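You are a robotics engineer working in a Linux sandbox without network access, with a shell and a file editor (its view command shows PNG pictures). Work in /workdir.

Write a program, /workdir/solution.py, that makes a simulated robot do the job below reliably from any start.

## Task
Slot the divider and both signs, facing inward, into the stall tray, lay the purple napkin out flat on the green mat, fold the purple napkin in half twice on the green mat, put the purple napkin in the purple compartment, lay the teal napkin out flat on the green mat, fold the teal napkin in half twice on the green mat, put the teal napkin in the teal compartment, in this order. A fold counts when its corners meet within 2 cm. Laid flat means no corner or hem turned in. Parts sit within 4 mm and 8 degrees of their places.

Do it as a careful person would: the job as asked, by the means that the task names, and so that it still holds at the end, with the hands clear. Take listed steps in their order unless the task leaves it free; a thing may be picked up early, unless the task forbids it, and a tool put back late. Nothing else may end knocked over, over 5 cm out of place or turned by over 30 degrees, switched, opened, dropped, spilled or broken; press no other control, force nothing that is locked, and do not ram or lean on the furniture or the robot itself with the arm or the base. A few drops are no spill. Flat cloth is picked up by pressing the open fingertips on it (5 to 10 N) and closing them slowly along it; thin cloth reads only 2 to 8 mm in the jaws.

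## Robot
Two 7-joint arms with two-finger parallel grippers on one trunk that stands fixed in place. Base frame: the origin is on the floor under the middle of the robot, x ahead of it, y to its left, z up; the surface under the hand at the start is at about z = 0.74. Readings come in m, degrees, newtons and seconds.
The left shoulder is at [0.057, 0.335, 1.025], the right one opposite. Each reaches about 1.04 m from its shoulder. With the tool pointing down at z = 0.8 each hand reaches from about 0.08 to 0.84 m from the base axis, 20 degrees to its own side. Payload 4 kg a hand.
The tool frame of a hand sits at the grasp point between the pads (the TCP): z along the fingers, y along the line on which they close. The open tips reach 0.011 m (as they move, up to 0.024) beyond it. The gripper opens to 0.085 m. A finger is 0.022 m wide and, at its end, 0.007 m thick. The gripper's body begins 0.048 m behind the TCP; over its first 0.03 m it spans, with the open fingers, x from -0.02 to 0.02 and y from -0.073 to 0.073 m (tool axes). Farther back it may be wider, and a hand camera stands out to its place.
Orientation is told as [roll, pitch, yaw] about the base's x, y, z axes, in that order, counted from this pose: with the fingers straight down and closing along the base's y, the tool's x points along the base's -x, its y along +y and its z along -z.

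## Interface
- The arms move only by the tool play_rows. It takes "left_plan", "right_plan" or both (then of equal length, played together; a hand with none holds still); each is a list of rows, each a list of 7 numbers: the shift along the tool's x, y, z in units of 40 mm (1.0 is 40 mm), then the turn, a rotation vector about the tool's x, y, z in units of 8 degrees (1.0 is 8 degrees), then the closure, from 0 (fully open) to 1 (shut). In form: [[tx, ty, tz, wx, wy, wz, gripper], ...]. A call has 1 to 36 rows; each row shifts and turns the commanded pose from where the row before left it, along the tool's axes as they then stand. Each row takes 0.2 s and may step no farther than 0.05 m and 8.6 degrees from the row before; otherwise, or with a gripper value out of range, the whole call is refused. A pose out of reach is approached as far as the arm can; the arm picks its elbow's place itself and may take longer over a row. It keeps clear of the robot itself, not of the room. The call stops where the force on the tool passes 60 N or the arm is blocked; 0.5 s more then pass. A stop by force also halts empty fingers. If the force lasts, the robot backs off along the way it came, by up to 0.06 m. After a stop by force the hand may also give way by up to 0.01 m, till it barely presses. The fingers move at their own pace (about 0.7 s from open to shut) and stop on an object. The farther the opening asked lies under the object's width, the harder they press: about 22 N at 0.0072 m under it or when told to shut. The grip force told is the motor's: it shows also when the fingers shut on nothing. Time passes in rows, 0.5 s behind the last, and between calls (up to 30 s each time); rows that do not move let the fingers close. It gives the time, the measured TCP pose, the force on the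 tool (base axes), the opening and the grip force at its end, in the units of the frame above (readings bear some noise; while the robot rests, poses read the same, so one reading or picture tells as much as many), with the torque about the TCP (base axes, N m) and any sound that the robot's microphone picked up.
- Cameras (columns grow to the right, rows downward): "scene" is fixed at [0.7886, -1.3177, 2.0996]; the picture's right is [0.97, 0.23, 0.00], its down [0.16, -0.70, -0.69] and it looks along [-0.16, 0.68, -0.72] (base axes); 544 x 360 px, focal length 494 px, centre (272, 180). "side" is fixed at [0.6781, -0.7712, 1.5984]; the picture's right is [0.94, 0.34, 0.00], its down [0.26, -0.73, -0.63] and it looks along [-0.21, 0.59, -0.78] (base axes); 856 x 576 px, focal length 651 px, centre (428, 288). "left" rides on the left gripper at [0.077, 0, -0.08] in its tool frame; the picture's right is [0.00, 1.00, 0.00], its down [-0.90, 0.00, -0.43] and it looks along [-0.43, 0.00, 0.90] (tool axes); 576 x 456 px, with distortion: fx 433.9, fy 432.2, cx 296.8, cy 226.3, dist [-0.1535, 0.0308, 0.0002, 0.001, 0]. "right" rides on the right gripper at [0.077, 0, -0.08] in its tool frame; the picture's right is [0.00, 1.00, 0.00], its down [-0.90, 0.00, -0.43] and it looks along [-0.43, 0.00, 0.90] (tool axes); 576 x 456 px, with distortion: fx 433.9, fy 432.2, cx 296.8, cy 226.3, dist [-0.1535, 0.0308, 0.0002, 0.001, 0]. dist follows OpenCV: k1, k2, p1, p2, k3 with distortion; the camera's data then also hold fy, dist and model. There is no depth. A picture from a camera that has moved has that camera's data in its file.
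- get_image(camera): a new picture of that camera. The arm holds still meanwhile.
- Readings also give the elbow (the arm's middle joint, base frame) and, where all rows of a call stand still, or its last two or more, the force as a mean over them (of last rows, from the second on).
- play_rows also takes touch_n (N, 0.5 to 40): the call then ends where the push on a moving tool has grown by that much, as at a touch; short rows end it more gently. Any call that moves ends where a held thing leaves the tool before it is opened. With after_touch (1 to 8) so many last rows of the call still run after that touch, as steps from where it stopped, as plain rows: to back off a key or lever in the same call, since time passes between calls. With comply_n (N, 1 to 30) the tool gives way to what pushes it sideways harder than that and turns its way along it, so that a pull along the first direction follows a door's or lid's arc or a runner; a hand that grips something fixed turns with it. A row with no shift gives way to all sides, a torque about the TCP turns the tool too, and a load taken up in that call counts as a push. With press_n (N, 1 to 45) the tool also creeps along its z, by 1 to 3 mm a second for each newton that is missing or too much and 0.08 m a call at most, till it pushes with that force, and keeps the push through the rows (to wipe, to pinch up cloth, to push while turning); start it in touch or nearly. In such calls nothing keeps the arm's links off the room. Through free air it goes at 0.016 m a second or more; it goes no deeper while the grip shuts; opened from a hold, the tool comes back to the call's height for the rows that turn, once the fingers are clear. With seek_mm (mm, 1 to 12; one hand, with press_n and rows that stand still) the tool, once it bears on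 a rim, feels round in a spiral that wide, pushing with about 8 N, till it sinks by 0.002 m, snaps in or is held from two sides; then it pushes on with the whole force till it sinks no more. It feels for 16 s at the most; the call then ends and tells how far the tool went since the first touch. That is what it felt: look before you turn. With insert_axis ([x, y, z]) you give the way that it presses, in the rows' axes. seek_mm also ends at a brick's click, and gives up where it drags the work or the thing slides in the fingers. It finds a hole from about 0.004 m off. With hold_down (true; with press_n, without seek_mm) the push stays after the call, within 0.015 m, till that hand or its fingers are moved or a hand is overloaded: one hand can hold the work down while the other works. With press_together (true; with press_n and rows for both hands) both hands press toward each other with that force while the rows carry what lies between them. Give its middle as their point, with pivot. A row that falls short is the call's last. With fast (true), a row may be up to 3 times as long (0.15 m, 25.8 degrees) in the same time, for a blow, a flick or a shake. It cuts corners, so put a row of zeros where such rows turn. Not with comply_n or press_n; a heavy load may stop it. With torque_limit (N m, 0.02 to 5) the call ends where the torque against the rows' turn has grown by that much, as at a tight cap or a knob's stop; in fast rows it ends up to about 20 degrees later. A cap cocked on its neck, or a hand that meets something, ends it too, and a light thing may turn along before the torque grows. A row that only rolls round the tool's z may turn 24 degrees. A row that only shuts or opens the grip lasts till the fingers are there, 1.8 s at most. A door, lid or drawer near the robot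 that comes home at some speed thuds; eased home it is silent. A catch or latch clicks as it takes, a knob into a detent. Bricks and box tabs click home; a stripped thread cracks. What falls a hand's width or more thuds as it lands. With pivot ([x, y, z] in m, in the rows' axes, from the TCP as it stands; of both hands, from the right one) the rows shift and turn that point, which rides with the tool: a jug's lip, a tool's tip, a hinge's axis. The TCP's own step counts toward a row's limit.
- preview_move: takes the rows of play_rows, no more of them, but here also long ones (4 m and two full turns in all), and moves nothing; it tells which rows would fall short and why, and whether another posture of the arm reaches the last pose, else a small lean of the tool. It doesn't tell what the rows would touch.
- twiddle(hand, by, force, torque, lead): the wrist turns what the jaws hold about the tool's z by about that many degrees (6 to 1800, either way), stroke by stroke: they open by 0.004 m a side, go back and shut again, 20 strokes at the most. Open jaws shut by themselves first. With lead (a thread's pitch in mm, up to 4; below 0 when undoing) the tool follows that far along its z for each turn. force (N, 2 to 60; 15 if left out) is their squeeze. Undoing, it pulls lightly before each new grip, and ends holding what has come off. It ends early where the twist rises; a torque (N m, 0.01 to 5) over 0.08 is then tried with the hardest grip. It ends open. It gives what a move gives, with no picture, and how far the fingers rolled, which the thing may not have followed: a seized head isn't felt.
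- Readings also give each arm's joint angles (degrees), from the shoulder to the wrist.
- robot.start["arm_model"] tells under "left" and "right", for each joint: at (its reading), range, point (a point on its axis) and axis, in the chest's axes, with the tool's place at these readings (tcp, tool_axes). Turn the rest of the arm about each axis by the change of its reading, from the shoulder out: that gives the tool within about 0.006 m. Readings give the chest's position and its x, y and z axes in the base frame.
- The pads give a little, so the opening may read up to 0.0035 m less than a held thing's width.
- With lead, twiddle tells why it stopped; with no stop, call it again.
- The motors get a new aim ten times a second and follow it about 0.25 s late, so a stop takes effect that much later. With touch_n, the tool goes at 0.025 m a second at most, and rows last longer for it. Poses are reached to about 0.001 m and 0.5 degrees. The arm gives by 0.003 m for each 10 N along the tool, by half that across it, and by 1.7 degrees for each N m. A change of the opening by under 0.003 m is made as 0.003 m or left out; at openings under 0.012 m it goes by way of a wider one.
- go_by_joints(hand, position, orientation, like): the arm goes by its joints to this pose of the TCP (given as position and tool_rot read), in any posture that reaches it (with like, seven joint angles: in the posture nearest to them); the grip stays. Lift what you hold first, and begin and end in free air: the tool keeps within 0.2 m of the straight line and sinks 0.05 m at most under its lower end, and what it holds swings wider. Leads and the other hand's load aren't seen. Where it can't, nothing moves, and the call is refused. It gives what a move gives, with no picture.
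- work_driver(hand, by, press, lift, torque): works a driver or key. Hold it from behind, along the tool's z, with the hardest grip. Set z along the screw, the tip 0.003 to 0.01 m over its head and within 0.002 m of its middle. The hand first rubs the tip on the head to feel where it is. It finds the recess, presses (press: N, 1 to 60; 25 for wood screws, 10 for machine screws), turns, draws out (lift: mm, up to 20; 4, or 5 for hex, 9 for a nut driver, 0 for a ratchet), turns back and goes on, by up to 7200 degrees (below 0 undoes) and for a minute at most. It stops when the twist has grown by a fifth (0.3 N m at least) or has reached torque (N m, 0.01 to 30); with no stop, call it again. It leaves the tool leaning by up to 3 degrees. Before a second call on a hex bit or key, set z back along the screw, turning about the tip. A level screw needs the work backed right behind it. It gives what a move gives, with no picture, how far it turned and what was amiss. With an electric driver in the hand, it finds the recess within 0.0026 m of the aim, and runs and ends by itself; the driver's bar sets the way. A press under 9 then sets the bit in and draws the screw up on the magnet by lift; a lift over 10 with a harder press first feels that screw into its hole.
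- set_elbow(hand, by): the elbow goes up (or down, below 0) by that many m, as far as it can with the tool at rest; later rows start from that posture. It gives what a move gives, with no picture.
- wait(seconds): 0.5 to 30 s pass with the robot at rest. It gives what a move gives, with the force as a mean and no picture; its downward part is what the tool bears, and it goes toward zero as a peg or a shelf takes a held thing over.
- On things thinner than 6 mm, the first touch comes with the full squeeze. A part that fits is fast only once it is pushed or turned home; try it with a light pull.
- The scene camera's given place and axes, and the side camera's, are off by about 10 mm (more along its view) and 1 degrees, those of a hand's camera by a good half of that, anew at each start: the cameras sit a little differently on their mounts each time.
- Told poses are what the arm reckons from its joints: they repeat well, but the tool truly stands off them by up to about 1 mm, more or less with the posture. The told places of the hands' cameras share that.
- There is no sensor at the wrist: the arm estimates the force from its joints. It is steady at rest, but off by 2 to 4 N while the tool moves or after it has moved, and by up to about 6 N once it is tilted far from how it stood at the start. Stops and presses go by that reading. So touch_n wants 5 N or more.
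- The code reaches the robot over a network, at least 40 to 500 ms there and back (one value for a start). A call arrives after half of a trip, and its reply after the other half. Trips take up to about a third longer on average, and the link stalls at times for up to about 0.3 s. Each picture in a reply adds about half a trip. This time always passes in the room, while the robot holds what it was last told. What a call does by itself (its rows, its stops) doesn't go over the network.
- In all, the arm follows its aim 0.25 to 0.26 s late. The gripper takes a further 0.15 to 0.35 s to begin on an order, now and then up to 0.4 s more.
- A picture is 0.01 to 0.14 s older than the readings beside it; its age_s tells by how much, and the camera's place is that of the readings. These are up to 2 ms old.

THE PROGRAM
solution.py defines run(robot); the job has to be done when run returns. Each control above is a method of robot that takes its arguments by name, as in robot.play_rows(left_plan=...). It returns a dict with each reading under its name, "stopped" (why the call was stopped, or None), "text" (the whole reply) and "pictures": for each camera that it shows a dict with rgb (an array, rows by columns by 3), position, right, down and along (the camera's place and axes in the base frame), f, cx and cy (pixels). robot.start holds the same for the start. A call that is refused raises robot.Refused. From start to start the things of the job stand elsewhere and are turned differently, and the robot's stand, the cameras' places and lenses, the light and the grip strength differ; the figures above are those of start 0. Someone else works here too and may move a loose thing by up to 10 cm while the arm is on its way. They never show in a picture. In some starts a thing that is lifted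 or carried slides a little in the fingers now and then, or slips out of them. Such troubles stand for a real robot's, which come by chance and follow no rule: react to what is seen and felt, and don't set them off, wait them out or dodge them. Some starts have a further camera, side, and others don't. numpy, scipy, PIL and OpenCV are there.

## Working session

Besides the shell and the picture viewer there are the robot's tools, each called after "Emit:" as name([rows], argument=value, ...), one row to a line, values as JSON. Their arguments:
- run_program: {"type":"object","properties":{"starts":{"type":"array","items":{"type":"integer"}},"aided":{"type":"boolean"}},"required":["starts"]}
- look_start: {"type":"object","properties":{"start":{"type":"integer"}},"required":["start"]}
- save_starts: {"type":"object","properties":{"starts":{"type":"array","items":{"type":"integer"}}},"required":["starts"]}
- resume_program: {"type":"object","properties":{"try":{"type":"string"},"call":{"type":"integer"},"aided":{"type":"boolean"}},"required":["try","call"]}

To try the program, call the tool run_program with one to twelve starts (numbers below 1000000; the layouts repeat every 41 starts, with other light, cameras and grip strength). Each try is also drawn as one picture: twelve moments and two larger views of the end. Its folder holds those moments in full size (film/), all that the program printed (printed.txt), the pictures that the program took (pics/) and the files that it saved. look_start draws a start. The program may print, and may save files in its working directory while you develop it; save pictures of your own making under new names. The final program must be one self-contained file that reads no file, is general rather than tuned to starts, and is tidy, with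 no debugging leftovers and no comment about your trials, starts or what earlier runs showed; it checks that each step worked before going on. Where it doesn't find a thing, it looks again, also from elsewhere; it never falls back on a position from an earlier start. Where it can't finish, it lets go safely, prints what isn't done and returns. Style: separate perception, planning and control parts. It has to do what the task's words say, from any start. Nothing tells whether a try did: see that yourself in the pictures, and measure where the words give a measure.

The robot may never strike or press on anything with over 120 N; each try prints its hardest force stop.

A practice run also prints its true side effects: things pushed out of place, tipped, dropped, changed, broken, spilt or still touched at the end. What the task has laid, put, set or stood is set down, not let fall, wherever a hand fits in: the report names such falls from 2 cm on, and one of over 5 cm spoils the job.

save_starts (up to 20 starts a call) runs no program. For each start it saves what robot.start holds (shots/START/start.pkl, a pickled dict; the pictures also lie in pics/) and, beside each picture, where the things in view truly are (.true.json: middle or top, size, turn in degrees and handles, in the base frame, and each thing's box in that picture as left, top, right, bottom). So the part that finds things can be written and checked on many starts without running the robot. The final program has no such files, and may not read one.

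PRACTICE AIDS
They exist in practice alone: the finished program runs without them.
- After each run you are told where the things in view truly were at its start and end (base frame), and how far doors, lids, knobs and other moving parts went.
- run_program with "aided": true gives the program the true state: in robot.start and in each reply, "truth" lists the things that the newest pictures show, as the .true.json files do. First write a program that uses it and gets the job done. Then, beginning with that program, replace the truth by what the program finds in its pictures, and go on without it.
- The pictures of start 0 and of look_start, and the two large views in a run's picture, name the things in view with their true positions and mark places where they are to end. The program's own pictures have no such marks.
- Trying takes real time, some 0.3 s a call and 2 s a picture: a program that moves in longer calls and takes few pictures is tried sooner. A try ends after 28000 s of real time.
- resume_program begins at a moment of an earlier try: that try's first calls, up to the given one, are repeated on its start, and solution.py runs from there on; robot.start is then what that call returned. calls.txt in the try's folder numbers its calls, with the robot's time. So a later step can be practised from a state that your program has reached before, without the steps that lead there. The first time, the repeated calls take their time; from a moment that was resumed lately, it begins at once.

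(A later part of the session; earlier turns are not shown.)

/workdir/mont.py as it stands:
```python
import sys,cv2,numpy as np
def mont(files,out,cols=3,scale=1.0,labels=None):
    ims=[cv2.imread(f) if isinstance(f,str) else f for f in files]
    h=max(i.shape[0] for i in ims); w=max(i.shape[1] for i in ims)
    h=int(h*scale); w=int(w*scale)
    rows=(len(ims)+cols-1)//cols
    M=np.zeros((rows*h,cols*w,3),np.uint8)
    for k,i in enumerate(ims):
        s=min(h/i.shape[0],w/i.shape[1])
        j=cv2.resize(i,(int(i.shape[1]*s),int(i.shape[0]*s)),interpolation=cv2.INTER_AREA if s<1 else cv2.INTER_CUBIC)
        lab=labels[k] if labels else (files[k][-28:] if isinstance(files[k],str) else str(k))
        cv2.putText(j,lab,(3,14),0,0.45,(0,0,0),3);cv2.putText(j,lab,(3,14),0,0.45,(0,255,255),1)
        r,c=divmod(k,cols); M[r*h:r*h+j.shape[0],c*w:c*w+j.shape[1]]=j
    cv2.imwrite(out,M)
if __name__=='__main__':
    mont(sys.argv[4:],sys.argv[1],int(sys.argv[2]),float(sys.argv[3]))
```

```bash
cd /workdir && cat src/b_see.py
```

```text
# ======================================================================================
# Perception
# ======================================================================================

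# Weights on log(R, G, B) that tell a surface from what lies around it.
GREENER = np.array([-1.0, 1.0, 0.0])
BLUER = np.array([-1.0, 0.0, 1.0])
MORE_PURPLE = np.array([0.0, -1.0, 1.0])
LESS_GREEN = np.array([1.0, -2.0, 1.0])
BRIGHTER = np.ones(3) / 3
DARK_LEVEL = 15.0


class Picture:
    """One picture with the camera's projection, corrected by the camera's true seat on its mount."""

    def __init__(self, data, mount=np.zeros(6), cast=np.zeros(3)):
        self.rgb = np.asarray(data["rgb"], np.float32)
        self.log = (np.log(self.rgb + DARK_LEVEL) - cast).astype(np.float32)
        self.told_place = np.array(data["position"], float)
        self.told_axes = np.array([data["right"], data["down"], data["along"]], float).T
        self.focal = np.array([data["f"], data.get("fy", data["f"])], float)
        self.centre = np.array([data["cx"], data["cy"]], float)
        self.distortion = np.array(data.get("dist", np.zeros(5)), float)
        self.clear = np.ones(self.rgb.shape[:2], np.uint8)
        self.set_mount(mount)

    def set_mount(self, mount):
        self.place = self.told_place + self.told_axes @ mount[:3]
        self.axes = self.told_axes @ Rotation.from_rotvec(mount[3:]).as_matrix()

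    def hide_fingers(self):
        """Leave out the dark shapes that reach in from the lower border of a hand's picture."""
        value = cv2.GaussianBlur(self.rgb, (0, 0), 1.5).max(axis=2)
        half = len(value) // 2
        dark = (value < 0.42 * np.median(value[:half])).astype(np.uint8)
        dark[:half] = 0
        dark = cv2.morphologyEx(dark, cv2.MORPH_OPEN, np.ones((7, 7), np.uint8))
        _, labels = cv2.connectedComponents(dark)
        fingers = np.isin(labels, labels[-1][labels[-1] > 0]).astype(np.uint8)
        self.clear = 1 - cv2.dilate(fingers, np.ones((45, 71), np.uint8))

    def hide(self, points):
        """Leave out what a body with these corners covers."""
        hull = cv2.convexHull(self.project(points).astype(np.int32))
        cv2.fillConvexPoly(self.clear, hull, 0)
        cv2.polylines(self.clear, [hull], True, 0, 30)

    def from_tool(self, points):
        """Base-frame places of points that are given in the tool frame of this camera's hand."""
        sin, cos = np.sin(np.radians(CAMERA_TILT)), np.cos(np.radians(CAMERA_TILT))
        camera_axes = np.array([[0, 1, 0], [-cos, 0, -sin], [-sin, 0, cos]]).T
        return (points - CAMERA_PLACE) @ camera_axes @ self.told_axes.T + self.told_place

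    def project(self, points):
        seen = (points - self.place) @ self.axes
        depth = np.maximum(seen[..., 2], 1e-3)
        x, y = seen[..., 0] / depth, seen[..., 1] / depth
        r2 = np.minimum(x * x + y * y, 1.5)
        k1, k2, p1, p2, k3 = self.distortion
        gain = 1 + r2 * (k1 + r2 * (k2 + r2 * k3))
        bent = np.stack([x * gain + 2 * p1 * x * y + p2 * (r2 + 2 * x * x),
                         y * gain + p1 * (r2 + 2 * y * y) + 2 * p2 * x * y], axis=-1)
        return bent * self.focal + self.centre

    def read(self, pixels, with_fingers=False):
        """Log colours at a grid of pixels, and where they are to be trusted."""
        u, v = pixels[..., 0].astype(np.float32), pixels[..., 1].astype(np.float32)
        clear = np.ones_like(self.clear) if with_fingers else self.clear
        seen = cv2.remap(clear[:-1, :-1], u - 0.5, v - 0.5, cv2.INTER_NEAREST) > 0
        return cv2.remap(self.log, u, v, cv2.INTER_LINEAR, borderMode=cv2.BORDER_REPLICATE), seen


class TopView:
    """A picture redrawn as a map of a level plane: rows run along the place's x, columns along its y."""

    def __init__(self, picture, place, size, cell, z=TABLE):
        self.place, self.cell = place, cell
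        self.xs, self.ys = (np.arange(-round(s / 2 / cell), round(s / 2 / cell) + 1) * cell for s in size)
        x, y = np.meshgrid(self.xs, self.ys, indexing="ij")
        self.points = place.to_base(np.stack([x, y, np.full_like(x, z)], axis=-1))
        self.log, self.seen = picture.read(picture.project(self.points))

    def tints(self):
        """Green over red, blue over green, and brightness."""
        log = cv2.GaussianBlur(self.log, (0, 0), 1.0)
        return log @ GREENER, log @ MORE_PURPLE, log @ BRIGHTER

    def best_match(self, patches, yaws, rim=0.02):
        """Best place and its score (up to 1) for rectangles, each given as (mask, x offset, size)."""
        reach = max(abs(offset) + np.hypot(*size) / 2 for _, offset, size in patches) + 2 * rim
        steps = np.arange(-int(reach / self.cell), int(reach / self.cell) + 1) * self.cell
        grid = np.stack(np.meshgrid(steps, steps, indexing="ij"), axis=-1)
        best = (-np.inf, None)
        for yaw in yaws:
            own = grid @ turn_about_z(yaw)[:2, :2]
            score = 0
            for mask, offset, size in patches:
                beyond = np.max(np.abs(own - [offset, 0]) - np.array(size) / 2, axis=-1)
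                inside = np.clip(0.5 - beyond / self.cell, 0, 1)
                around = (beyond < rim) * (1 - inside)
                kernel = (inside / inside.sum() - 0.5 * around / around.sum()).astype(np.float32)
                field = np.where(self.seen, mask, 0.4).astype(np.float32)
                score = score + cv2.filter2D(field, -1, kernel, borderType=cv2.BORDER_CONSTANT) / len(patches)
            i, j = np.unravel_index(np.argmax(score), score.shape)
            if score[i, j] > best[0]:
                best = (float(score[i, j]), Place(*self.points[i, j, :2], self.place.yaw + yaw))
        return best[1], best[0]


@dataclass
class Marks:
    """Points on the edges or drawn lines of a thing, in its own frame."""
    points: np.ndarray
    along: np.ndarray
    outward: np.ndarray
    weights: np.ndarray

    @staticmethod
    def line(start, end, outward, weights, spacing=0.008):
        start, end = np.array(start, float), np.array(end, float)
        length = np.linalg.norm(end - start)
        points = np.linspace(start, end, int(length / spacing) + 2)
        return Marks(points, *(np.tile(v, (len(points), 1)) for v in ((end - start) / length, outward, weights)))

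    @staticmethod
    def outline(size, z, weights, x=0.0, margin=0.008, spacing=0.008):
        sides = []
        for outward, along, depth, length in ((X, Y, *size), (-X, Y, *size), (Y, X, *size[::-1]), (-Y, X, *size[::-1])):
            middle, half = np.array([x, 0, z]) + outward * depth / 2, along * (length / 2 - margin)
            sides.append(Marks.line(middle - half, middle + half, outward, weights, spacing))
        return Marks.join(sides)

    @staticmethod
    def join(parts):
        return Marks(*(np.concatenate([getattr(p, name) for p in parts])
                       for name in ("points", "along", "outward", "weights")))

    def only(self, keep):
        return Marks(self.points[keep], self.along[keep], self.outward[keep], self.weights[keep])


@dataclass
class Sighting:
    """Where marks were found in a picture, and the direction across them there."""
    picture: Picture
    marks: Marks
    pixels: np.ndarray
    across: np.ndarray
    scale: np.ndarray

    def misfit(self, to_base):
        """Pixels by which the marks, so placed, lie outside of where they were found."""
        return np.sum((self.picture.project(to_base(self.marks.points)) - self.pixels) * self.across, axis=1)


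def sight(picture, marks, to_base, reach, least=0.2, drawn=False, smear=3, with_fingers=False):
    """Search across each mark for the strongest colour step, or for a bright drawn line."""
    pixels = picture.project(to_base(marks.points))
    along = picture.project(to_base(marks.points + 0.001 * marks.along)) - pixels
    along /= np.linalg.norm(along, axis=1, keepdims=True) + 1e-9
    across = along[:, ::-1] * [1, -1]
    scale = np.sum((picture.project(to_base(marks.points + 0.001 * marks.outward)) - pixels) * across, axis=1) / 0.001
    across, scale = across * np.sign(scale)[:, None], np.abs(scale)
    height, width = picture.clear.shape
    keep = np.all((pixels > -40) & (pixels < [width + 40, height + 40]), axis=1) & (scale > 100)
    marks, pixels, along, across, scale = marks.only(keep), pixels[keep], along[keep], across[keep], scale[keep]
    if not keep.any():
        return Sighting(picture, marks, pixels, across, scale)

    flank = 8
    steps = np.arange(-int(2 * reach * scale.max()) - flank - 2, int(2 * reach * scale.max()) + flank + 3) * 0.5
    line = pixels[:, None] + steps[None, :, None] * across[:, None]
    profile, seen = 0, True
    for shift in range(-smear, smear + 1):
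        log, clear = picture.read(line + shift * along[:, None], with_fingers)
        profile, seen = profile + np.einsum("ijk,ik->ij", log, marks.weights) / (2 * smear + 1), seen & clear
    seen = cv2.erode(seen.astype(np.uint8), np.ones((1, 2 * flank + 1), np.uint8), borderValue=0) > 0
    seen &= np.abs(steps) <= reach * scale[:, None] + 0.5
    response = -gaussian_filter1d(profile, 2.0, axis=1, order=2 if drawn else 1, mode="nearest")
    peak = np.clip(np.argmax(np.where(seen, response, -np.inf), axis=1), flank, len(steps) - flank - 1)
    rows = np.arange(len(peak))
    before, top, after = (response[rows, peak + k] for k in (-1, 0, 1))
    inner, outer = profile[rows, peak - flank + 2], profile[rows, peak + flank - 2]
    contrast = profile[rows, peak] - np.maximum(inner, outer) if drawn else inner - outer
    found = seen[rows, peak] & (top >= before) & (top >= after) & (contrast > least)
    offset = steps[peak] + 0.25 * (before - after) / np.minimum(before - 2 * top + after, -1e-9)
    return Sighting(picture, marks.only(found), (pixels + offset[:, None] * across)[found], across[found], scale[found])


def still_there(picture, marks, place):
    """Whether a thing's edges show where they were seen before."""
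    _, in_view = picture.read(picture.project(place.to_base(marks.points))[None])
    return len(sight(picture, marks, place.to_base, 0.004).scale) >= 0.4 * in_view.sum()


def fit_place(picture, marks_at, guess, reaches, least=0.2):
    """Refine a place from edges. Gives it with the number of marks that bear it out both in x and in y."""
    place = guess
    for reach in reaches:
        marks = marks_at(place)
        found = sight(picture, marks, place.to_base, reach, least)
        start = np.array([place.x, place.y, place.yaw])

        def misfit(v):
            return np.r_[found.misfit(Place(*v).to_base), (v - start) * [30, 30, 0.05]]

        fit = least_squares(misfit, start, loss="cauchy", f_scale=max(0.7, 250 * reach), x_scale=[0.001, 0.001, 0.5])
        place = Place(*fit.x)
    agree = np.abs(found.marks.outward[np.abs(fit.fun[:-3]) < 0.001 * found.scale]).sum(axis=0)
    return place, int(min(agree[:2]))


# ---- The mat, and the hand cameras' calibration on it --------------------------------

MAT_TINT = (0.34, -0.16)
MAT_EDGES = Marks.outline(MAT_SIZE, TABLE, BLUER)
MAT_LINES = Marks.join(
    [Marks.line([i * MAT_GRID, -0.175, TABLE], [i * MAT_GRID, 0.175, TABLE], X, BRIGHTER, 0.051) for i in range(-3, 4)]
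    + [Marks.line([-0.125, j * MAT_GRID, TABLE], [0.125, j * MAT_GRID, TABLE], Y, BRIGHTER, 0.051) for j in range(-4, 5)])


def mat_mask(view):
    green, blue, _ = view.tints()
    return (green > 0.14) & (green < 0.55) & (blue < -0.02) & (blue < 0.1 - 0.4 * green)


def find_mat(picture, around, span):
    view = TopView(picture, around, span, 0.005)
    mat, score = view.best_match([(mat_mask(view), 0.0, MAT_SIZE)], np.arange(-20, 21, 2))
    return mat if score > 0.4 else None


def colour_cast(picture, mat):
    """What has to come off this camera's log colours for the mat to show its usual tint."""
    view = TopView(picture, mat, (0.24, 0.24), 0.004)
    green, blue, _ = (np.median(tint[view.seen]) for tint in view.tints())
    return np.array([MAT_TINT[0] - green, 0.0, blue - MAT_TINT[1]])


def finger_marks(opening):
    """The outline of both open fingertips, in the tool frame."""
    tip, edge, lines = 0.0105, 0.0096, []
    for side in (-1, 1):
        pad = side * opening / 2
        lines += [Marks.line([edge, pad + side * 0.0025, tip], [edge, pad + side * 0.0045, tip], Z, -BRIGHTER, 0.0002),
                  Marks.line([-0.006, pad, tip], [0.006, pad, tip], -side * Y, -BRIGHTER, 0.002),
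                  Marks.line([-edge, pad, tip - 0.02], [-edge, pad, tip - 0.005], -side * Y, -BRIGHTER, 0.002)]
    return Marks.join(lines)


DEBUG = {}


def calibrate(turned, close, mat, opening):
    """A hand camera's seat on its mount, and the mat's place.

    `turned` are pictures of the mat between which only the wrist has turned; `close` shows
    the open fingers in front of the mat.
    """
    def mat_to_base(v):
        lean = Rotation.from_rotvec([v[9], v[10], 0]).as_matrix()
        return lambda points: Place(*v[6:9]).to_base((points - TABLE * Z) @ lean.T + TABLE * Z)

    prior = np.r_[np.zeros(6), mat.x, mat.y, mat.yaw, np.zeros(2)]
    doubt = np.array([0.01] * 3 + [0.02] * 3 + [1, 1, 100] + [0.001, 0.001])
    values = prior
    for reach in (0.045, 0.02, 0.008, 0.004, 0.003, 0.002):
        on_mat = [sight(p, MAT_EDGES, mat_to_base(values), reach, 0.35) for p in turned]
        on_tool = []
        if reach < 0.005:
            on_mat += [sight(p, MAT_LINES, mat_to_base(values), reach, 0.025, drawn=True, smear=20) for p in turned]
        if reach < 0.01:
            on_tool = [sight(close, finger_marks(opening), close.from_tool, 0.004, 0.2, with_fingers=True)]

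        def misfit(v):
            for picture in turned + [close]:
                picture.set_mount(v[:6])
            return np.concatenate([s.misfit(mat_to_base(v)) for s in on_mat]
                                  + [s.misfit(close.from_tool) for s in on_tool] + [(v - prior) / doubt])

        values = least_squares(misfit, values, loss="cauchy", f_scale=max(0.6, 150 * reach),
                               x_scale=np.minimum(doubt, [0.01] * 8 + [1] * 3)).x
    agree = np.abs(misfit(values)) < 1.0
    DEBUG.update(on_tool=on_tool, on_mat=on_mat, values=values, errors=np.abs(misfit(values)))
    if agree.sum() < max(250, 0.7 * len(agree)):
        return None
    return values[:6], Place(*values[6:9])


# ---- The tray and the block ----------------------------------------------------------

FELT_WEIGHTS = {"purple": MORE_PURPLE, "teal": BLUER}


def find_tray(picture, around, span):
    view = TopView(picture, around, span, 0.005, TRAY_FLOOR)
    green, blue, _ = view.tints()
    masks = {"purple": (blue > 0.12) & (green < 0), "teal": (green > 0.4) & (green + blue > 0.36)}
    tray, score = view.best_match([(masks[c], FELT_X[c], FELT_SIZE) for c in masks], np.arange(-30, 31, 3), rim=0.012)
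    return tray if score > 0.4 else None


def felt_marks(picture, tray, divided):
    """The felts' outlines as this camera sees them: where a wall hides an edge, that wall's upper edge."""
    eye, parts = tray.to_own(picture.place), []
    near, far, side = TRAY_INSIDE
    for colour, x in FELT_X.items():
        marks = Marks.outline(FELT_SIZE, TRAY_FLOOR, FELT_WEIGHTS[colour], x, margin=0.012, spacing=0.005)
        walls = [(-X, -near, TRAY_RIM), (X, far, TRAY_RIM), (Y, side, TRAY_RIM), (-Y, side, TRAY_RIM)]
        if divided:
            inward = X * np.sign(DIVIDER.seat[0] - x)
            walls.append((inward, inward @ DIVIDER.seat - DIVIDER.size[0] / 2, DIVIDER.seat[2] + DIVIDER.size[2]))
        keep = np.ones(len(marks.points), bool)
        for outward, distance, top in walls:
            crossing = marks.points + (eye - marks.points) * ((top - marks.points[:, 2:]) / (eye[2] - marks.points[:, 2:]))
            hidden = crossing @ outward - distance
            behind = (hidden > 0) & (marks.outward @ outward > 0.5)
            marks.points[behind] = (crossing - hidden[:, None] * outward)[behind]
            keep &= (hidden < -0.003) | (marks.outward @ outward > 0.5)
        parts.append(marks.only(keep))
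    return Marks.join(parts)


def fit_tray(picture, guess, divided):
    tray, support = fit_place(picture, partial(felt_marks, picture, divided=divided), guess, (0.009, 0.004, 0.002), 0.35)
    return tray if support >= 12 else None


def find_block(picture, around, span):
    view = TopView(picture, around, span, 0.003, BLOCK_TOP)
    green, blue, _ = view.tints()
    brown = (green < -0.08) & (blue < -0.02) & (blue - green > -0.03)
    block, score = view.best_match([(brown, 0.0, BLOCK_SIZE)], np.arange(-45, 46, 3), rim=0.015)
    return block if score > 0.5 else None


def block_marks(picture, block):
    """The block's outline against the table: its foot on the sides that face the camera, else its top."""
    marks = Marks.outline(BLOCK_SIZE, BLOCK_TOP, LESS_GREEN * 2.5, margin=0.004, spacing=0.003)
    facing = np.sum((block.to_own(picture.place) - marks.points) * marks.outward, axis=1) > 0
    marks.points[facing, 2] = TABLE
    return marks


def fit_block(picture, guess):
    block, support = fit_place(picture, partial(block_marks, picture), guess, (0.007, 0.004, 0.002))
    return block if support >= 15 else None


# ---- The divider and the signs -------------------------------------------------------

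FLOWER_HEIGHT = 0.045


def sign_offset(picture, place, foot):
    """How far along and above this foot point a sign stands, by the flower on its -x face; None if none shows."""
    y, z = np.meshgrid(np.arange(-0.03, 0.03, 0.0005), np.arange(-0.025, 0.035, 0.0005))
    face = np.stack([np.full_like(y, -0.001), y, z + FLOWER_HEIGHT], axis=-1) + foot
    log, seen = picture.read(picture.project(place.to_base(face)))
    flower = seen & (cv2.GaussianBlur(log @ MORE_PURPLE, (0, 0), 1.5) > 0.2)
    if not 400 < flower.sum() < 2000:
        return None
    return np.array([y[flower].mean(), z[flower].mean()])


def divider_rise(picture, tray):
    """How high the divider's ends stand over their places, by how much purple felt it hides from the teal side."""
    x, top, rises = DIVIDER.seat[0] - DIVIDER.size[0] / 2, DIVIDER.seat[2] + DIVIDER.size[2], []
    for side in (-1, 1):
        marks = Marks.line([x, side * 0.02, top], [x, side * 0.065, top], Z, -MORE_PURPLE, 0.003)
        edge = sight(picture, marks, tray.to_base, 0.05, 0.3)
        if len(edge.scale) < 5:
            return None
        rises.append(-np.median(edge.misfit(tray.to_base) / edge.scale))
    return np.array(rises)


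# ---- The napkins ---------------------------------------------------------------------

CLOTH_WEIGHTS = {"purple": MORE_PURPLE + 0.3 * BRIGHTER, "teal": BLUER + 0.5 * BRIGHTER}


def cloth_mask(view, colour, tray):
    """Where this napkin lies outside the tray, its print included."""
    green, blue, _ = view.tints()
    if colour == "purple":
        mask = (blue > 0.08) & (green < 0.05)
    else:
        mask = (green > 0.12) & (blue + 0.3 * green > MAT_TINT[1] + 0.3 * MAT_TINT[0] + 0.075)
    in_tray = np.all(np.abs(tray.to_own(view.points)[..., :2]) < np.array(TRAY_SIZE) / 2 + 0.01, axis=-1)
    return mask & ~in_tray & view.seen


def find_napkin(picture, colour, tray, around, span):
    view = TopView(picture, around, span, 0.004)
    napkin, score = view.best_match([(cloth_mask(view, colour, tray), 0.0, (NAPKIN, NAPKIN))], np.arange(-44, 45, 2), 0.015)
    return napkin if score > 0.5 else None


def hem_marks(colour):
    return Marks.outline((NAPKIN, NAPKIN), TABLE, CLOTH_WEIGHTS[colour], spacing=0.005)


def fit_napkin(picture, guess, colour):
    napkin, support = fit_place(picture, lambda _: hem_marks(colour), guess, (0.008, 0.005, 0.004), 0.2)
    return napkin if support >= 15 else None


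def hem_stray(picture, colour, napkin):
    """How far a napkin's hems stray from a flat square."""
    hems = sight(picture, hem_marks(colour), napkin.to_base, 0.03, 0.2)
    return float(np.percentile(np.abs(hems.misfit(napkin.to_base) / hems.scale), 90))


def midline_point(picture, colour, napkin, y):
    """The point halfway between the two hems, at this y of a flat napkin."""
    middle = 0.0
    for side in (-1, 1):
        marks = Marks.line([side * NAPKIN / 2, y - 0.03, TABLE], [side * NAPKIN / 2, y + 0.015, TABLE], side * X,
                           CLOTH_WEIGHTS[colour], 0.003)
        hem = sight(picture, marks, napkin.to_base, 0.007, 0.2)
        if len(hem.scale) >= 5:
            middle -= side * np.median(hem.misfit(napkin.to_base) / hem.scale) / 2
    return napkin.at(middle, y)


class Packet:
    """The outline of a folded napkin, measured in the frame of `place`."""

    def __init__(self, view, mask):
        mask = cv2.morphologyEx(mask.astype(np.uint8), cv2.MORPH_OPEN, np.ones((5, 5), np.uint8))
        outlines, _ = cv2.findContours(mask, cv2.RETR_EXTERNAL, cv2.CHAIN_APPROX_NONE)
        if not outlines:
            raise Trouble("the napkin is not to be seen")
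        self.mask = cv2.drawContours(np.zeros_like(mask), [max(outlines, key=cv2.contourArea)], 0, 1, -1) > 0
        self.view, self.place = view, view.place
        self.area = self.mask.sum() * view.cell ** 2
        self.whole = bool(view.seen[cv2.dilate(self.mask.astype(np.uint8), np.ones((5, 5), np.uint8)) > 0].all())
        self.middle = view.points[self.mask].mean(axis=0)

    def span_x(self, y, half=0.012):
        """Near and far end of the cloth along the line at this y."""
        return self._span(self.mask.T, self.view.ys, self.view.xs, y, half)

    def span_y(self, x, half=0.012):
        return self._span(self.mask, self.view.xs, self.view.ys, x, half)

    def _span(self, mask, lines, steps, at, half):
        rows = mask[(np.abs(lines - at) <= half) & mask.any(axis=1)]
        if not len(rows):
            raise Trouble("the napkin is not where its outline should be")
        return (float(np.median(steps[rows.argmax(axis=1)])) - self.view.cell / 2,
                float(np.median(steps[::-1][rows[:, ::-1].argmax(axis=1)])) + self.view.cell / 2)


def packet_on_mat(picture, colour, tray, around):
    """A folded napkin, in a frame at its middle whose y runs along its long hems."""
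    def outline(place):
        view = TopView(picture, place, (0.36, 0.44), 0.001, TABLE + 0.001)
        return Packet(view, cloth_mask(view, colour, tray))

    packet = outline(around)
    packet = outline(Place(*packet.middle[:2], around.yaw))
    base = 0.32 * np.ptp(packet.span_y(0.0))
    slope = (packet.span_x(-base)[0] - packet.span_x(base)[0]) / (2 * base)
    return outline(Place(*packet.middle[:2], around.yaw + np.degrees(np.arctan(slope))))


def packet_in_tray(picture, colour, tray):
    view = TopView(picture, tray.shifted(COMPARTMENT_X[colour]), (0.18, 0.176), 0.001, TRAY_FLOOR + 0.003)
    green, blue, _ = view.tints()
    if colour == "purple":
        mask = (blue > 0.08) & (blue < 0.4)
    else:
        mask = (green > 0.12) & (green < 0.62) & (blue > -0.12)
    return Packet(view, mask & view.seen)
```

```bash
cd /workdir && cat vc.py v30.py cl.py sq.py; ls runs | tail -5; ls runs/030* | head; ls runs/030*/* | head -60
```

```text
HELP=True
def cloth_only():
    def fit(s,part):
        if s.bench.tray is None: s.bench.locate_tray('right')
    Fitter.fit=fit
    Folder._check_packet=lambda s,size:None
def pick(s,names): return names[(STARTS.index(D.start)*2+(s.colour=='teal')+STARTS.index(D.start)*2//len(names))%len(names)]
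def rewrap(fn,g):
    def w(s):
        D.tag=s.colour+' '+fn
        try: g(s)
        finally: log(fn.upper(),getattr(s,'v',''),s.colour,corners(s.colour))
    setattr(Folder,fn,w)
def snap(s,what,cam='right'):
    s.cameras.picture(cam); t=true(s.colour+' napkin')
    if t:
        k=np.array(t['own_corners'])*1000; tip=s.arms.pose('right').tips*1000
        log('  snap',what,D.pic[:3],' '.join('(%d,%d,%d)'%tuple(np.round(p)) for p in k-k.mean(0)),'mid',np.round(k.mean(0)-tip))
def lay_down(self, paths):
    for stage, step in enumerate((0.015, 0.02, 0.012, 0.007, 0.03)[:len(paths["right"])]):
        if stage==0 and len(paths)==1: snap(self,'pinched')
        self.arms.move({hand: path[stage] for hand, path in paths.items()}, step=step)
        if len(paths)==1 and stage in(1,2): snap(self,['','hang','laid'][stage],'right')
def pick2(s,names,other): return names[(STARTS.index(D.start)*2+(s.colour=='teal'))//len(other)%len(names)]
def pick1(s,names): return names[(STARTS.index(D.start)*2+(s.colour=='teal'))%len(names)]
def put_away(self):
    bench,arms=self.bench,self.arms
    place = self.packet.place; x = self.packet.span_x(0.03)[0] + 0.063; edge=self.packet.span_y(x)[0]; w=0.04; self.v='a'
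    pinch = Pose.tips_at(place.at(x, edge-0.008+w/2), place.yaw + 180, opening=w)
    arms.travel({"right": pinch.moved(0.04 * Z)}); arms.press_on_table({"right": pinch}, 10); arms.pinch(['right'],10,0.085)
    self._lay_down({"right": stow_path(pinch, bench.tray, self.colour)})
    bench.look("right", bench.tray.at(COMPARTMENT_X[self.colour]), 180.0, 0.3)
def snap2(s,what,cam,ref):
    s.cameras.picture(cam); t=true(s.colour+' napkin')
    if t:
        k=(np.array(t['own_corners'])-ref)@s.packet.place.axes*1000
        log('  snap',what,D.pic[:3],' '.join('(%d,%d,%d)'%tuple(np.round(p)) for p in k))
def put_away_b(self,w=0.048):
    bench,arms=self.bench,self.arms; self.v='b'
    place = self.packet.place; x = self.packet.span_x(0.03)[0] + 0.063; edge=self.packet.span_y(x)[0]
    pinch = Pose.tips_at(place.at(x, edge-0.008+w/2), place.yaw + 180, opening=w)
    arms.travel({"right": pinch.moved(0.04 * Z)}); arms.press_on_table({"right": pinch}, 10)
    h=arms.pose('right'); ws=list(np.arange(w-0.006,0.003,-0.006))+[0]*5; lag=[w]+ws
    arms.go('right',h,h,*[h.opened(a).moved(place.axes[:,1]*(w-b)/2) for a,b in zip(ws,lag)],press_n=10); log('   pinch',[arms.width('right')])
    pinch=pinch.moved(place.axes[:,1]*w/2)
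    self._lay_down({"right": stow_path(pinch, bench.tray, self.colour)})
    bench.look("right", bench.tray.at(COMPARTMENT_X[self.colour]), 180.0, 0.3)
def splayed(p,v): return Pose.tips_at(p.tips,p.yaw,p.lean+v,p.opening)
STARTS=[1,2,3,4,5,6,7,8,13,15,18,37]
def fold_twice(self):
    v=self.v=pick(self,'DEF'); f=12
    pk=self.packet; place, mat, arms = pk.place, self.bench.mat, self.arms
    near,far=pk.span_x(0.0); ex,ey=place.axes[:,0],place.axes[:,1]
    cfg={'left':(near+0.016,0.0,-9),'right':(far-0.021,180.0,6)}; H=list(cfg)
    ys={'left':np.mean(pk.span_y(near+0.014,0.008)),'right':np.mean(pk.span_y(far-0.03,0.008))}
    wf,seed={'D':(.057,.042),'E':(.057,.030),'F':(.044,.028)}[v]; W={'left':.030,'right':wf}
    def at(h,z=0.0,o=None):
        x,yaw,sp=cfg[h]; return Pose.tips_at(place.at(x,ys[h],TABLE+z),place.yaw+yaw,sp*ex,W[h] if o is None else o)
    for h in H[::-1]:
        arms.reset_posture(h,replace(at(h,0.17),lean=UPRIGHT).moved(ex*0.07*np.sign(cfg[h][2])),25)
    arms.move({h:[at(h,0.12).moved(ex*0.03*np.sign(cfg[h][2])),at(h,0.05)] for h in H})
    ref=place.at(near,ys['left'])
    arms.press_on_table({'right':at('right')},f); p=arms.pose('right'); arms.go('right',p,p,*[p.opened(seed)]*3,press_n=f)
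    arms.press_on_table({'left':at('left')},f); snap2(self,'seed','left',ref)
    arms.pinch(H,f,0.085)
    snap2(self,'pinched','left',ref)
    goal=fold_place(mat); paths={}
    for h in H:
        x,yaw,sp=cfg[h]; mid=(near+far)/2; lag=(W[h]-0.03)/2*0.8
        path=fold_path(splayed(at(h,0,0.034),-sp*ex),(x-mid)*ex+(ys[h]-ys['left'])*ey,goal.at(0.0,0.13),-ey,place.yaw+yaw,22)
        for st in range(5):
            for i,p in enumerate(path[st]):
                k=0 if st<2 or (st==2 and i==0) else 0.6 if (st==2 and i==1) else 1
                path[st][i]=splayed(p,sp*ex).moved(lag*(k*ey-np.sqrt(1-k*k)*Z))
        paths[h]=path
    for stage, step in enumerate((0.015, 0.02, 0.012, 0.007, 0.03)):
        arms.move({hand: path[stage] for hand, path in paths.items()}, step=step)
        if stage==1: snap2(self,'hang','left',arms.pose('left').tips-0.018*ex)
    arms.go('left',arms.pose('left').moved([-0.02,0.2,0.05]))
    self._look_at_packet(goal.shifted(0.0,-0.05))
def put_away(self):
    bench,arms=self.bench,self.arms; v=self.v=pick2(self,'agh','DEF')
    w,off={'a':(.04,.008),'g':(.03,.006),'h':(.032,.006)}[v]
    place = self.packet.place; x = self.packet.span_x(0.03)[0] + 0.063; edge=self.packet.span_y(x)[0]
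    pinch = Pose.tips_at(place.at(x, edge-off+w/2), place.yaw + 180, opening=w); ref=place.at(x-0.063,edge+0.135)
    arms.travel({"right": pinch.moved(0.04 * Z)}); arms.press_on_table({"right": pinch}, 10)
    if v=='h':
        h=arms.pose('right'); ws=list(np.arange(w-0.006,0.003,-0.006))+[0]*5; lag=[w]+ws
        arms.go('right',h,h,*[h.opened(a).moved(place.axes[:,1]*(w-b)/2) for a,b in zip(ws,lag)],press_n=10); log('   pinch',[arms.width('right')])
        pinch=pinch.moved(place.axes[:,1]*w/2)
    else: arms.pinch(['right'],10,0.085)
    snap2(self,'stowpinch','right',ref)
    for stage,(poses,step) in enumerate(zip(stow_path(pinch, bench.tray, self.colour),(0.015, 0.02, 0.012, 0.007))):
        arms.go('right',*poses,step=step)
        if stage==0: snap2(self,'stowhang','right',arms.pose('right').tips-0.063*X)
    bench.look("right", bench.tray.at(COMPARTMENT_X[self.colour]), 180.0, 0.3)
def variant(robot):
    cloth_only(); rewrap('fold_twice',fold_twice); rewrap('put_away',put_away); globals()['EMPTY_WIDTH']=0.0006
import glob,re,sys,os
n=sys.argv[1] if len(sys.argv)>1 else sorted(os.listdir('runs'))[-1][:3]; full=len(sys.argv)>2
rows=[]
for r in sorted(glob.glob(f'runs/{n}_*')):
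    cur=[]; txt=open(r+'/log.txt').read()
    for l in txt.splitlines():
        l=re.sub(r'^\[ *\d+\] +','',l)
        if l.startswith('LAY_OUT'): cur=[r[9:].replace('start','s')+l[8]]; rows.append(cur)
        elif l.startswith('pinch'): cur.append('w'+','.join('%.1f'%(float(x)*1000) for x in re.findall(r'[\d.]+',l)))
        elif l.startswith('FOLD_ONCE'): cur.append('F1 '+re.search(r'GAP (\d+)',l).group(1))
        elif l.startswith(('FOLD_TWICE','PUT_AWAY')): cur.append(re.sub(r'FOLD_TWICE|PUT_AWAY| purple| teal| open [\d.]+| span.*','',l).strip().replace('GAP','G').replace('top ','t'))
        elif l.startswith('snap') and full: cur.append('\n      '+l[5:])
    if 'Error' in txt: print(r,txt[-500:])
    p=open(r+'/printed.txt').read()[:90]
    if p.strip(): print(r,p)
for c in sorted(rows,key=lambda c:[x[0] for x in c if ' G ' in x][:1]): print(' | '.join(c))
# python sq.py run scale n 15t 37p ... : n pictures from the first snap of that napkin on
import glob,sys,pickle
from mont import mont
run,scale,n=sys.argv[1],float(sys.argv[2]),int(sys.argv[3]); fs=[]
for a in sys.argv[4:]:
    al=[f for f in sorted(glob.glob(f'runs/{run}_start{a[:-1]}/[0-9]*.png')) if (t:=pickle.load(open(f[:-3]+'pkl','rb'))[-1])[:1]==a[-1] and ('twice' in t or 'put' in t)]
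    fs+=(al+al[-1:]*n)[:n]
mont(fs,'v/a.png',n,scale)
030_start4
030_start5
030_start6
030_start7
030_start8
runs/030_start1:
001_sc_set_up.pkl
001_sc_set_up.png
005_le_calibrate.pkl
005_le_calibrate.png
007_le_calibrate.pkl
007_le_calibrate.png
009_le_calibrate.pkl
009_le_calibrate.png
011_le_calibrate.pkl
runs/030_start1/001_sc_set_up.pkl
runs/030_start1/001_sc_set_up.png
runs/030_start1/005_le_calibrate.pkl
runs/030_start1/005_le_calibrate.png
runs/030_start1/007_le_calibrate.pkl
runs/030_start1/007_le_calibrate.png
runs/030_start1/009_le_calibrate.pkl
runs/030_start1/009_le_calibrate.png
runs/030_start1/011_le_calibrate.pkl
runs/030_start1/011_le_calibrate.png
runs/030_start1/013_le_calibrate.pkl
runs/030_start1/013_le_calibrate.png
runs/030_start1/016_ri_calibrate.pkl
runs/030_start1/016_ri_calibrate.png
runs/030_start1/018_ri_calibrate.pkl
runs/030_start1/018_ri_calibrate.png
runs/030_start1/020_ri_calibrate.pkl
runs/030_start1/020_ri_calibrate.png
runs/030_start1/022_ri_calibrate.pkl
runs/030_start1/022_ri_calibrate.png
runs/030_start1/024_ri_calibrate.pkl
runs/030_start1/024_ri_calibrate.png
runs/030_start1/025_sc_leads.pkl
runs/030_start1/025_sc_leads.png
runs/030_start1/027_ri_locate_tray.pkl
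runs/030_start1/027_ri_locate_tray.png
runs/030_start1/028_sc_leads.pkl
runs/030_start1/028_sc_leads.png
runs/030_start1/031_le_look_at_napkin.pkl
runs/030_start1/031_le_look_at_napkin.png
runs/030_start1/033_le_undisturbed.pkl
runs/030_start1/033_le_undisturbed.png
runs/030_start1/039_le_look_at_napkin.pkl
runs/030_start1/039_le_look_at_napkin.png
runs/030_start1/041_le_pinch_middle_line.pkl
runs/030_start1/041_le_pinch_middle_line.png
runs/030_start1/043_ri_pinch_middle_line.pkl
runs/030_start1/043_ri_pinch_middle_line.png
runs/030_start1/045_le_undisturbed.pkl
runs/030_start1/045_le_undisturbed.png
runs/030_start1/046_ri_undisturbed.pkl
runs/030_start1/046_ri_undisturbed.png
runs/030_start1/057_ri_look_at_packet.pkl
runs/030_start1/057_ri_look_at_packet.png
runs/030_start1/066_le_snap2.pkl
runs/030_start1/066_le_snap2.png
runs/030_start1/068_le_snap2.pkl
runs/030_start1/068_le_snap2.png
runs/030_start1/071_le_snap2.pkl
runs/030_start1/071_le_snap2.png
runs/030_start1/079_ri_look_at_packet.pkl
runs/030_start1/079_ri_look_at_packet.png
runs/030_start1/084_ri_snap2.pkl
runs/030_start1/084_ri_snap2.png
runs/030_start1/086_ri_snap2.pkl
runs/030_start1/086_ri_snap2.png
runs/030_start1/091_ri_put_away.pkl
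runs/030_start1/091_ri_put_away.png
runs/030_start1/092_sc_leads.pkl
runs/030_start1/092_sc_leads.png
```

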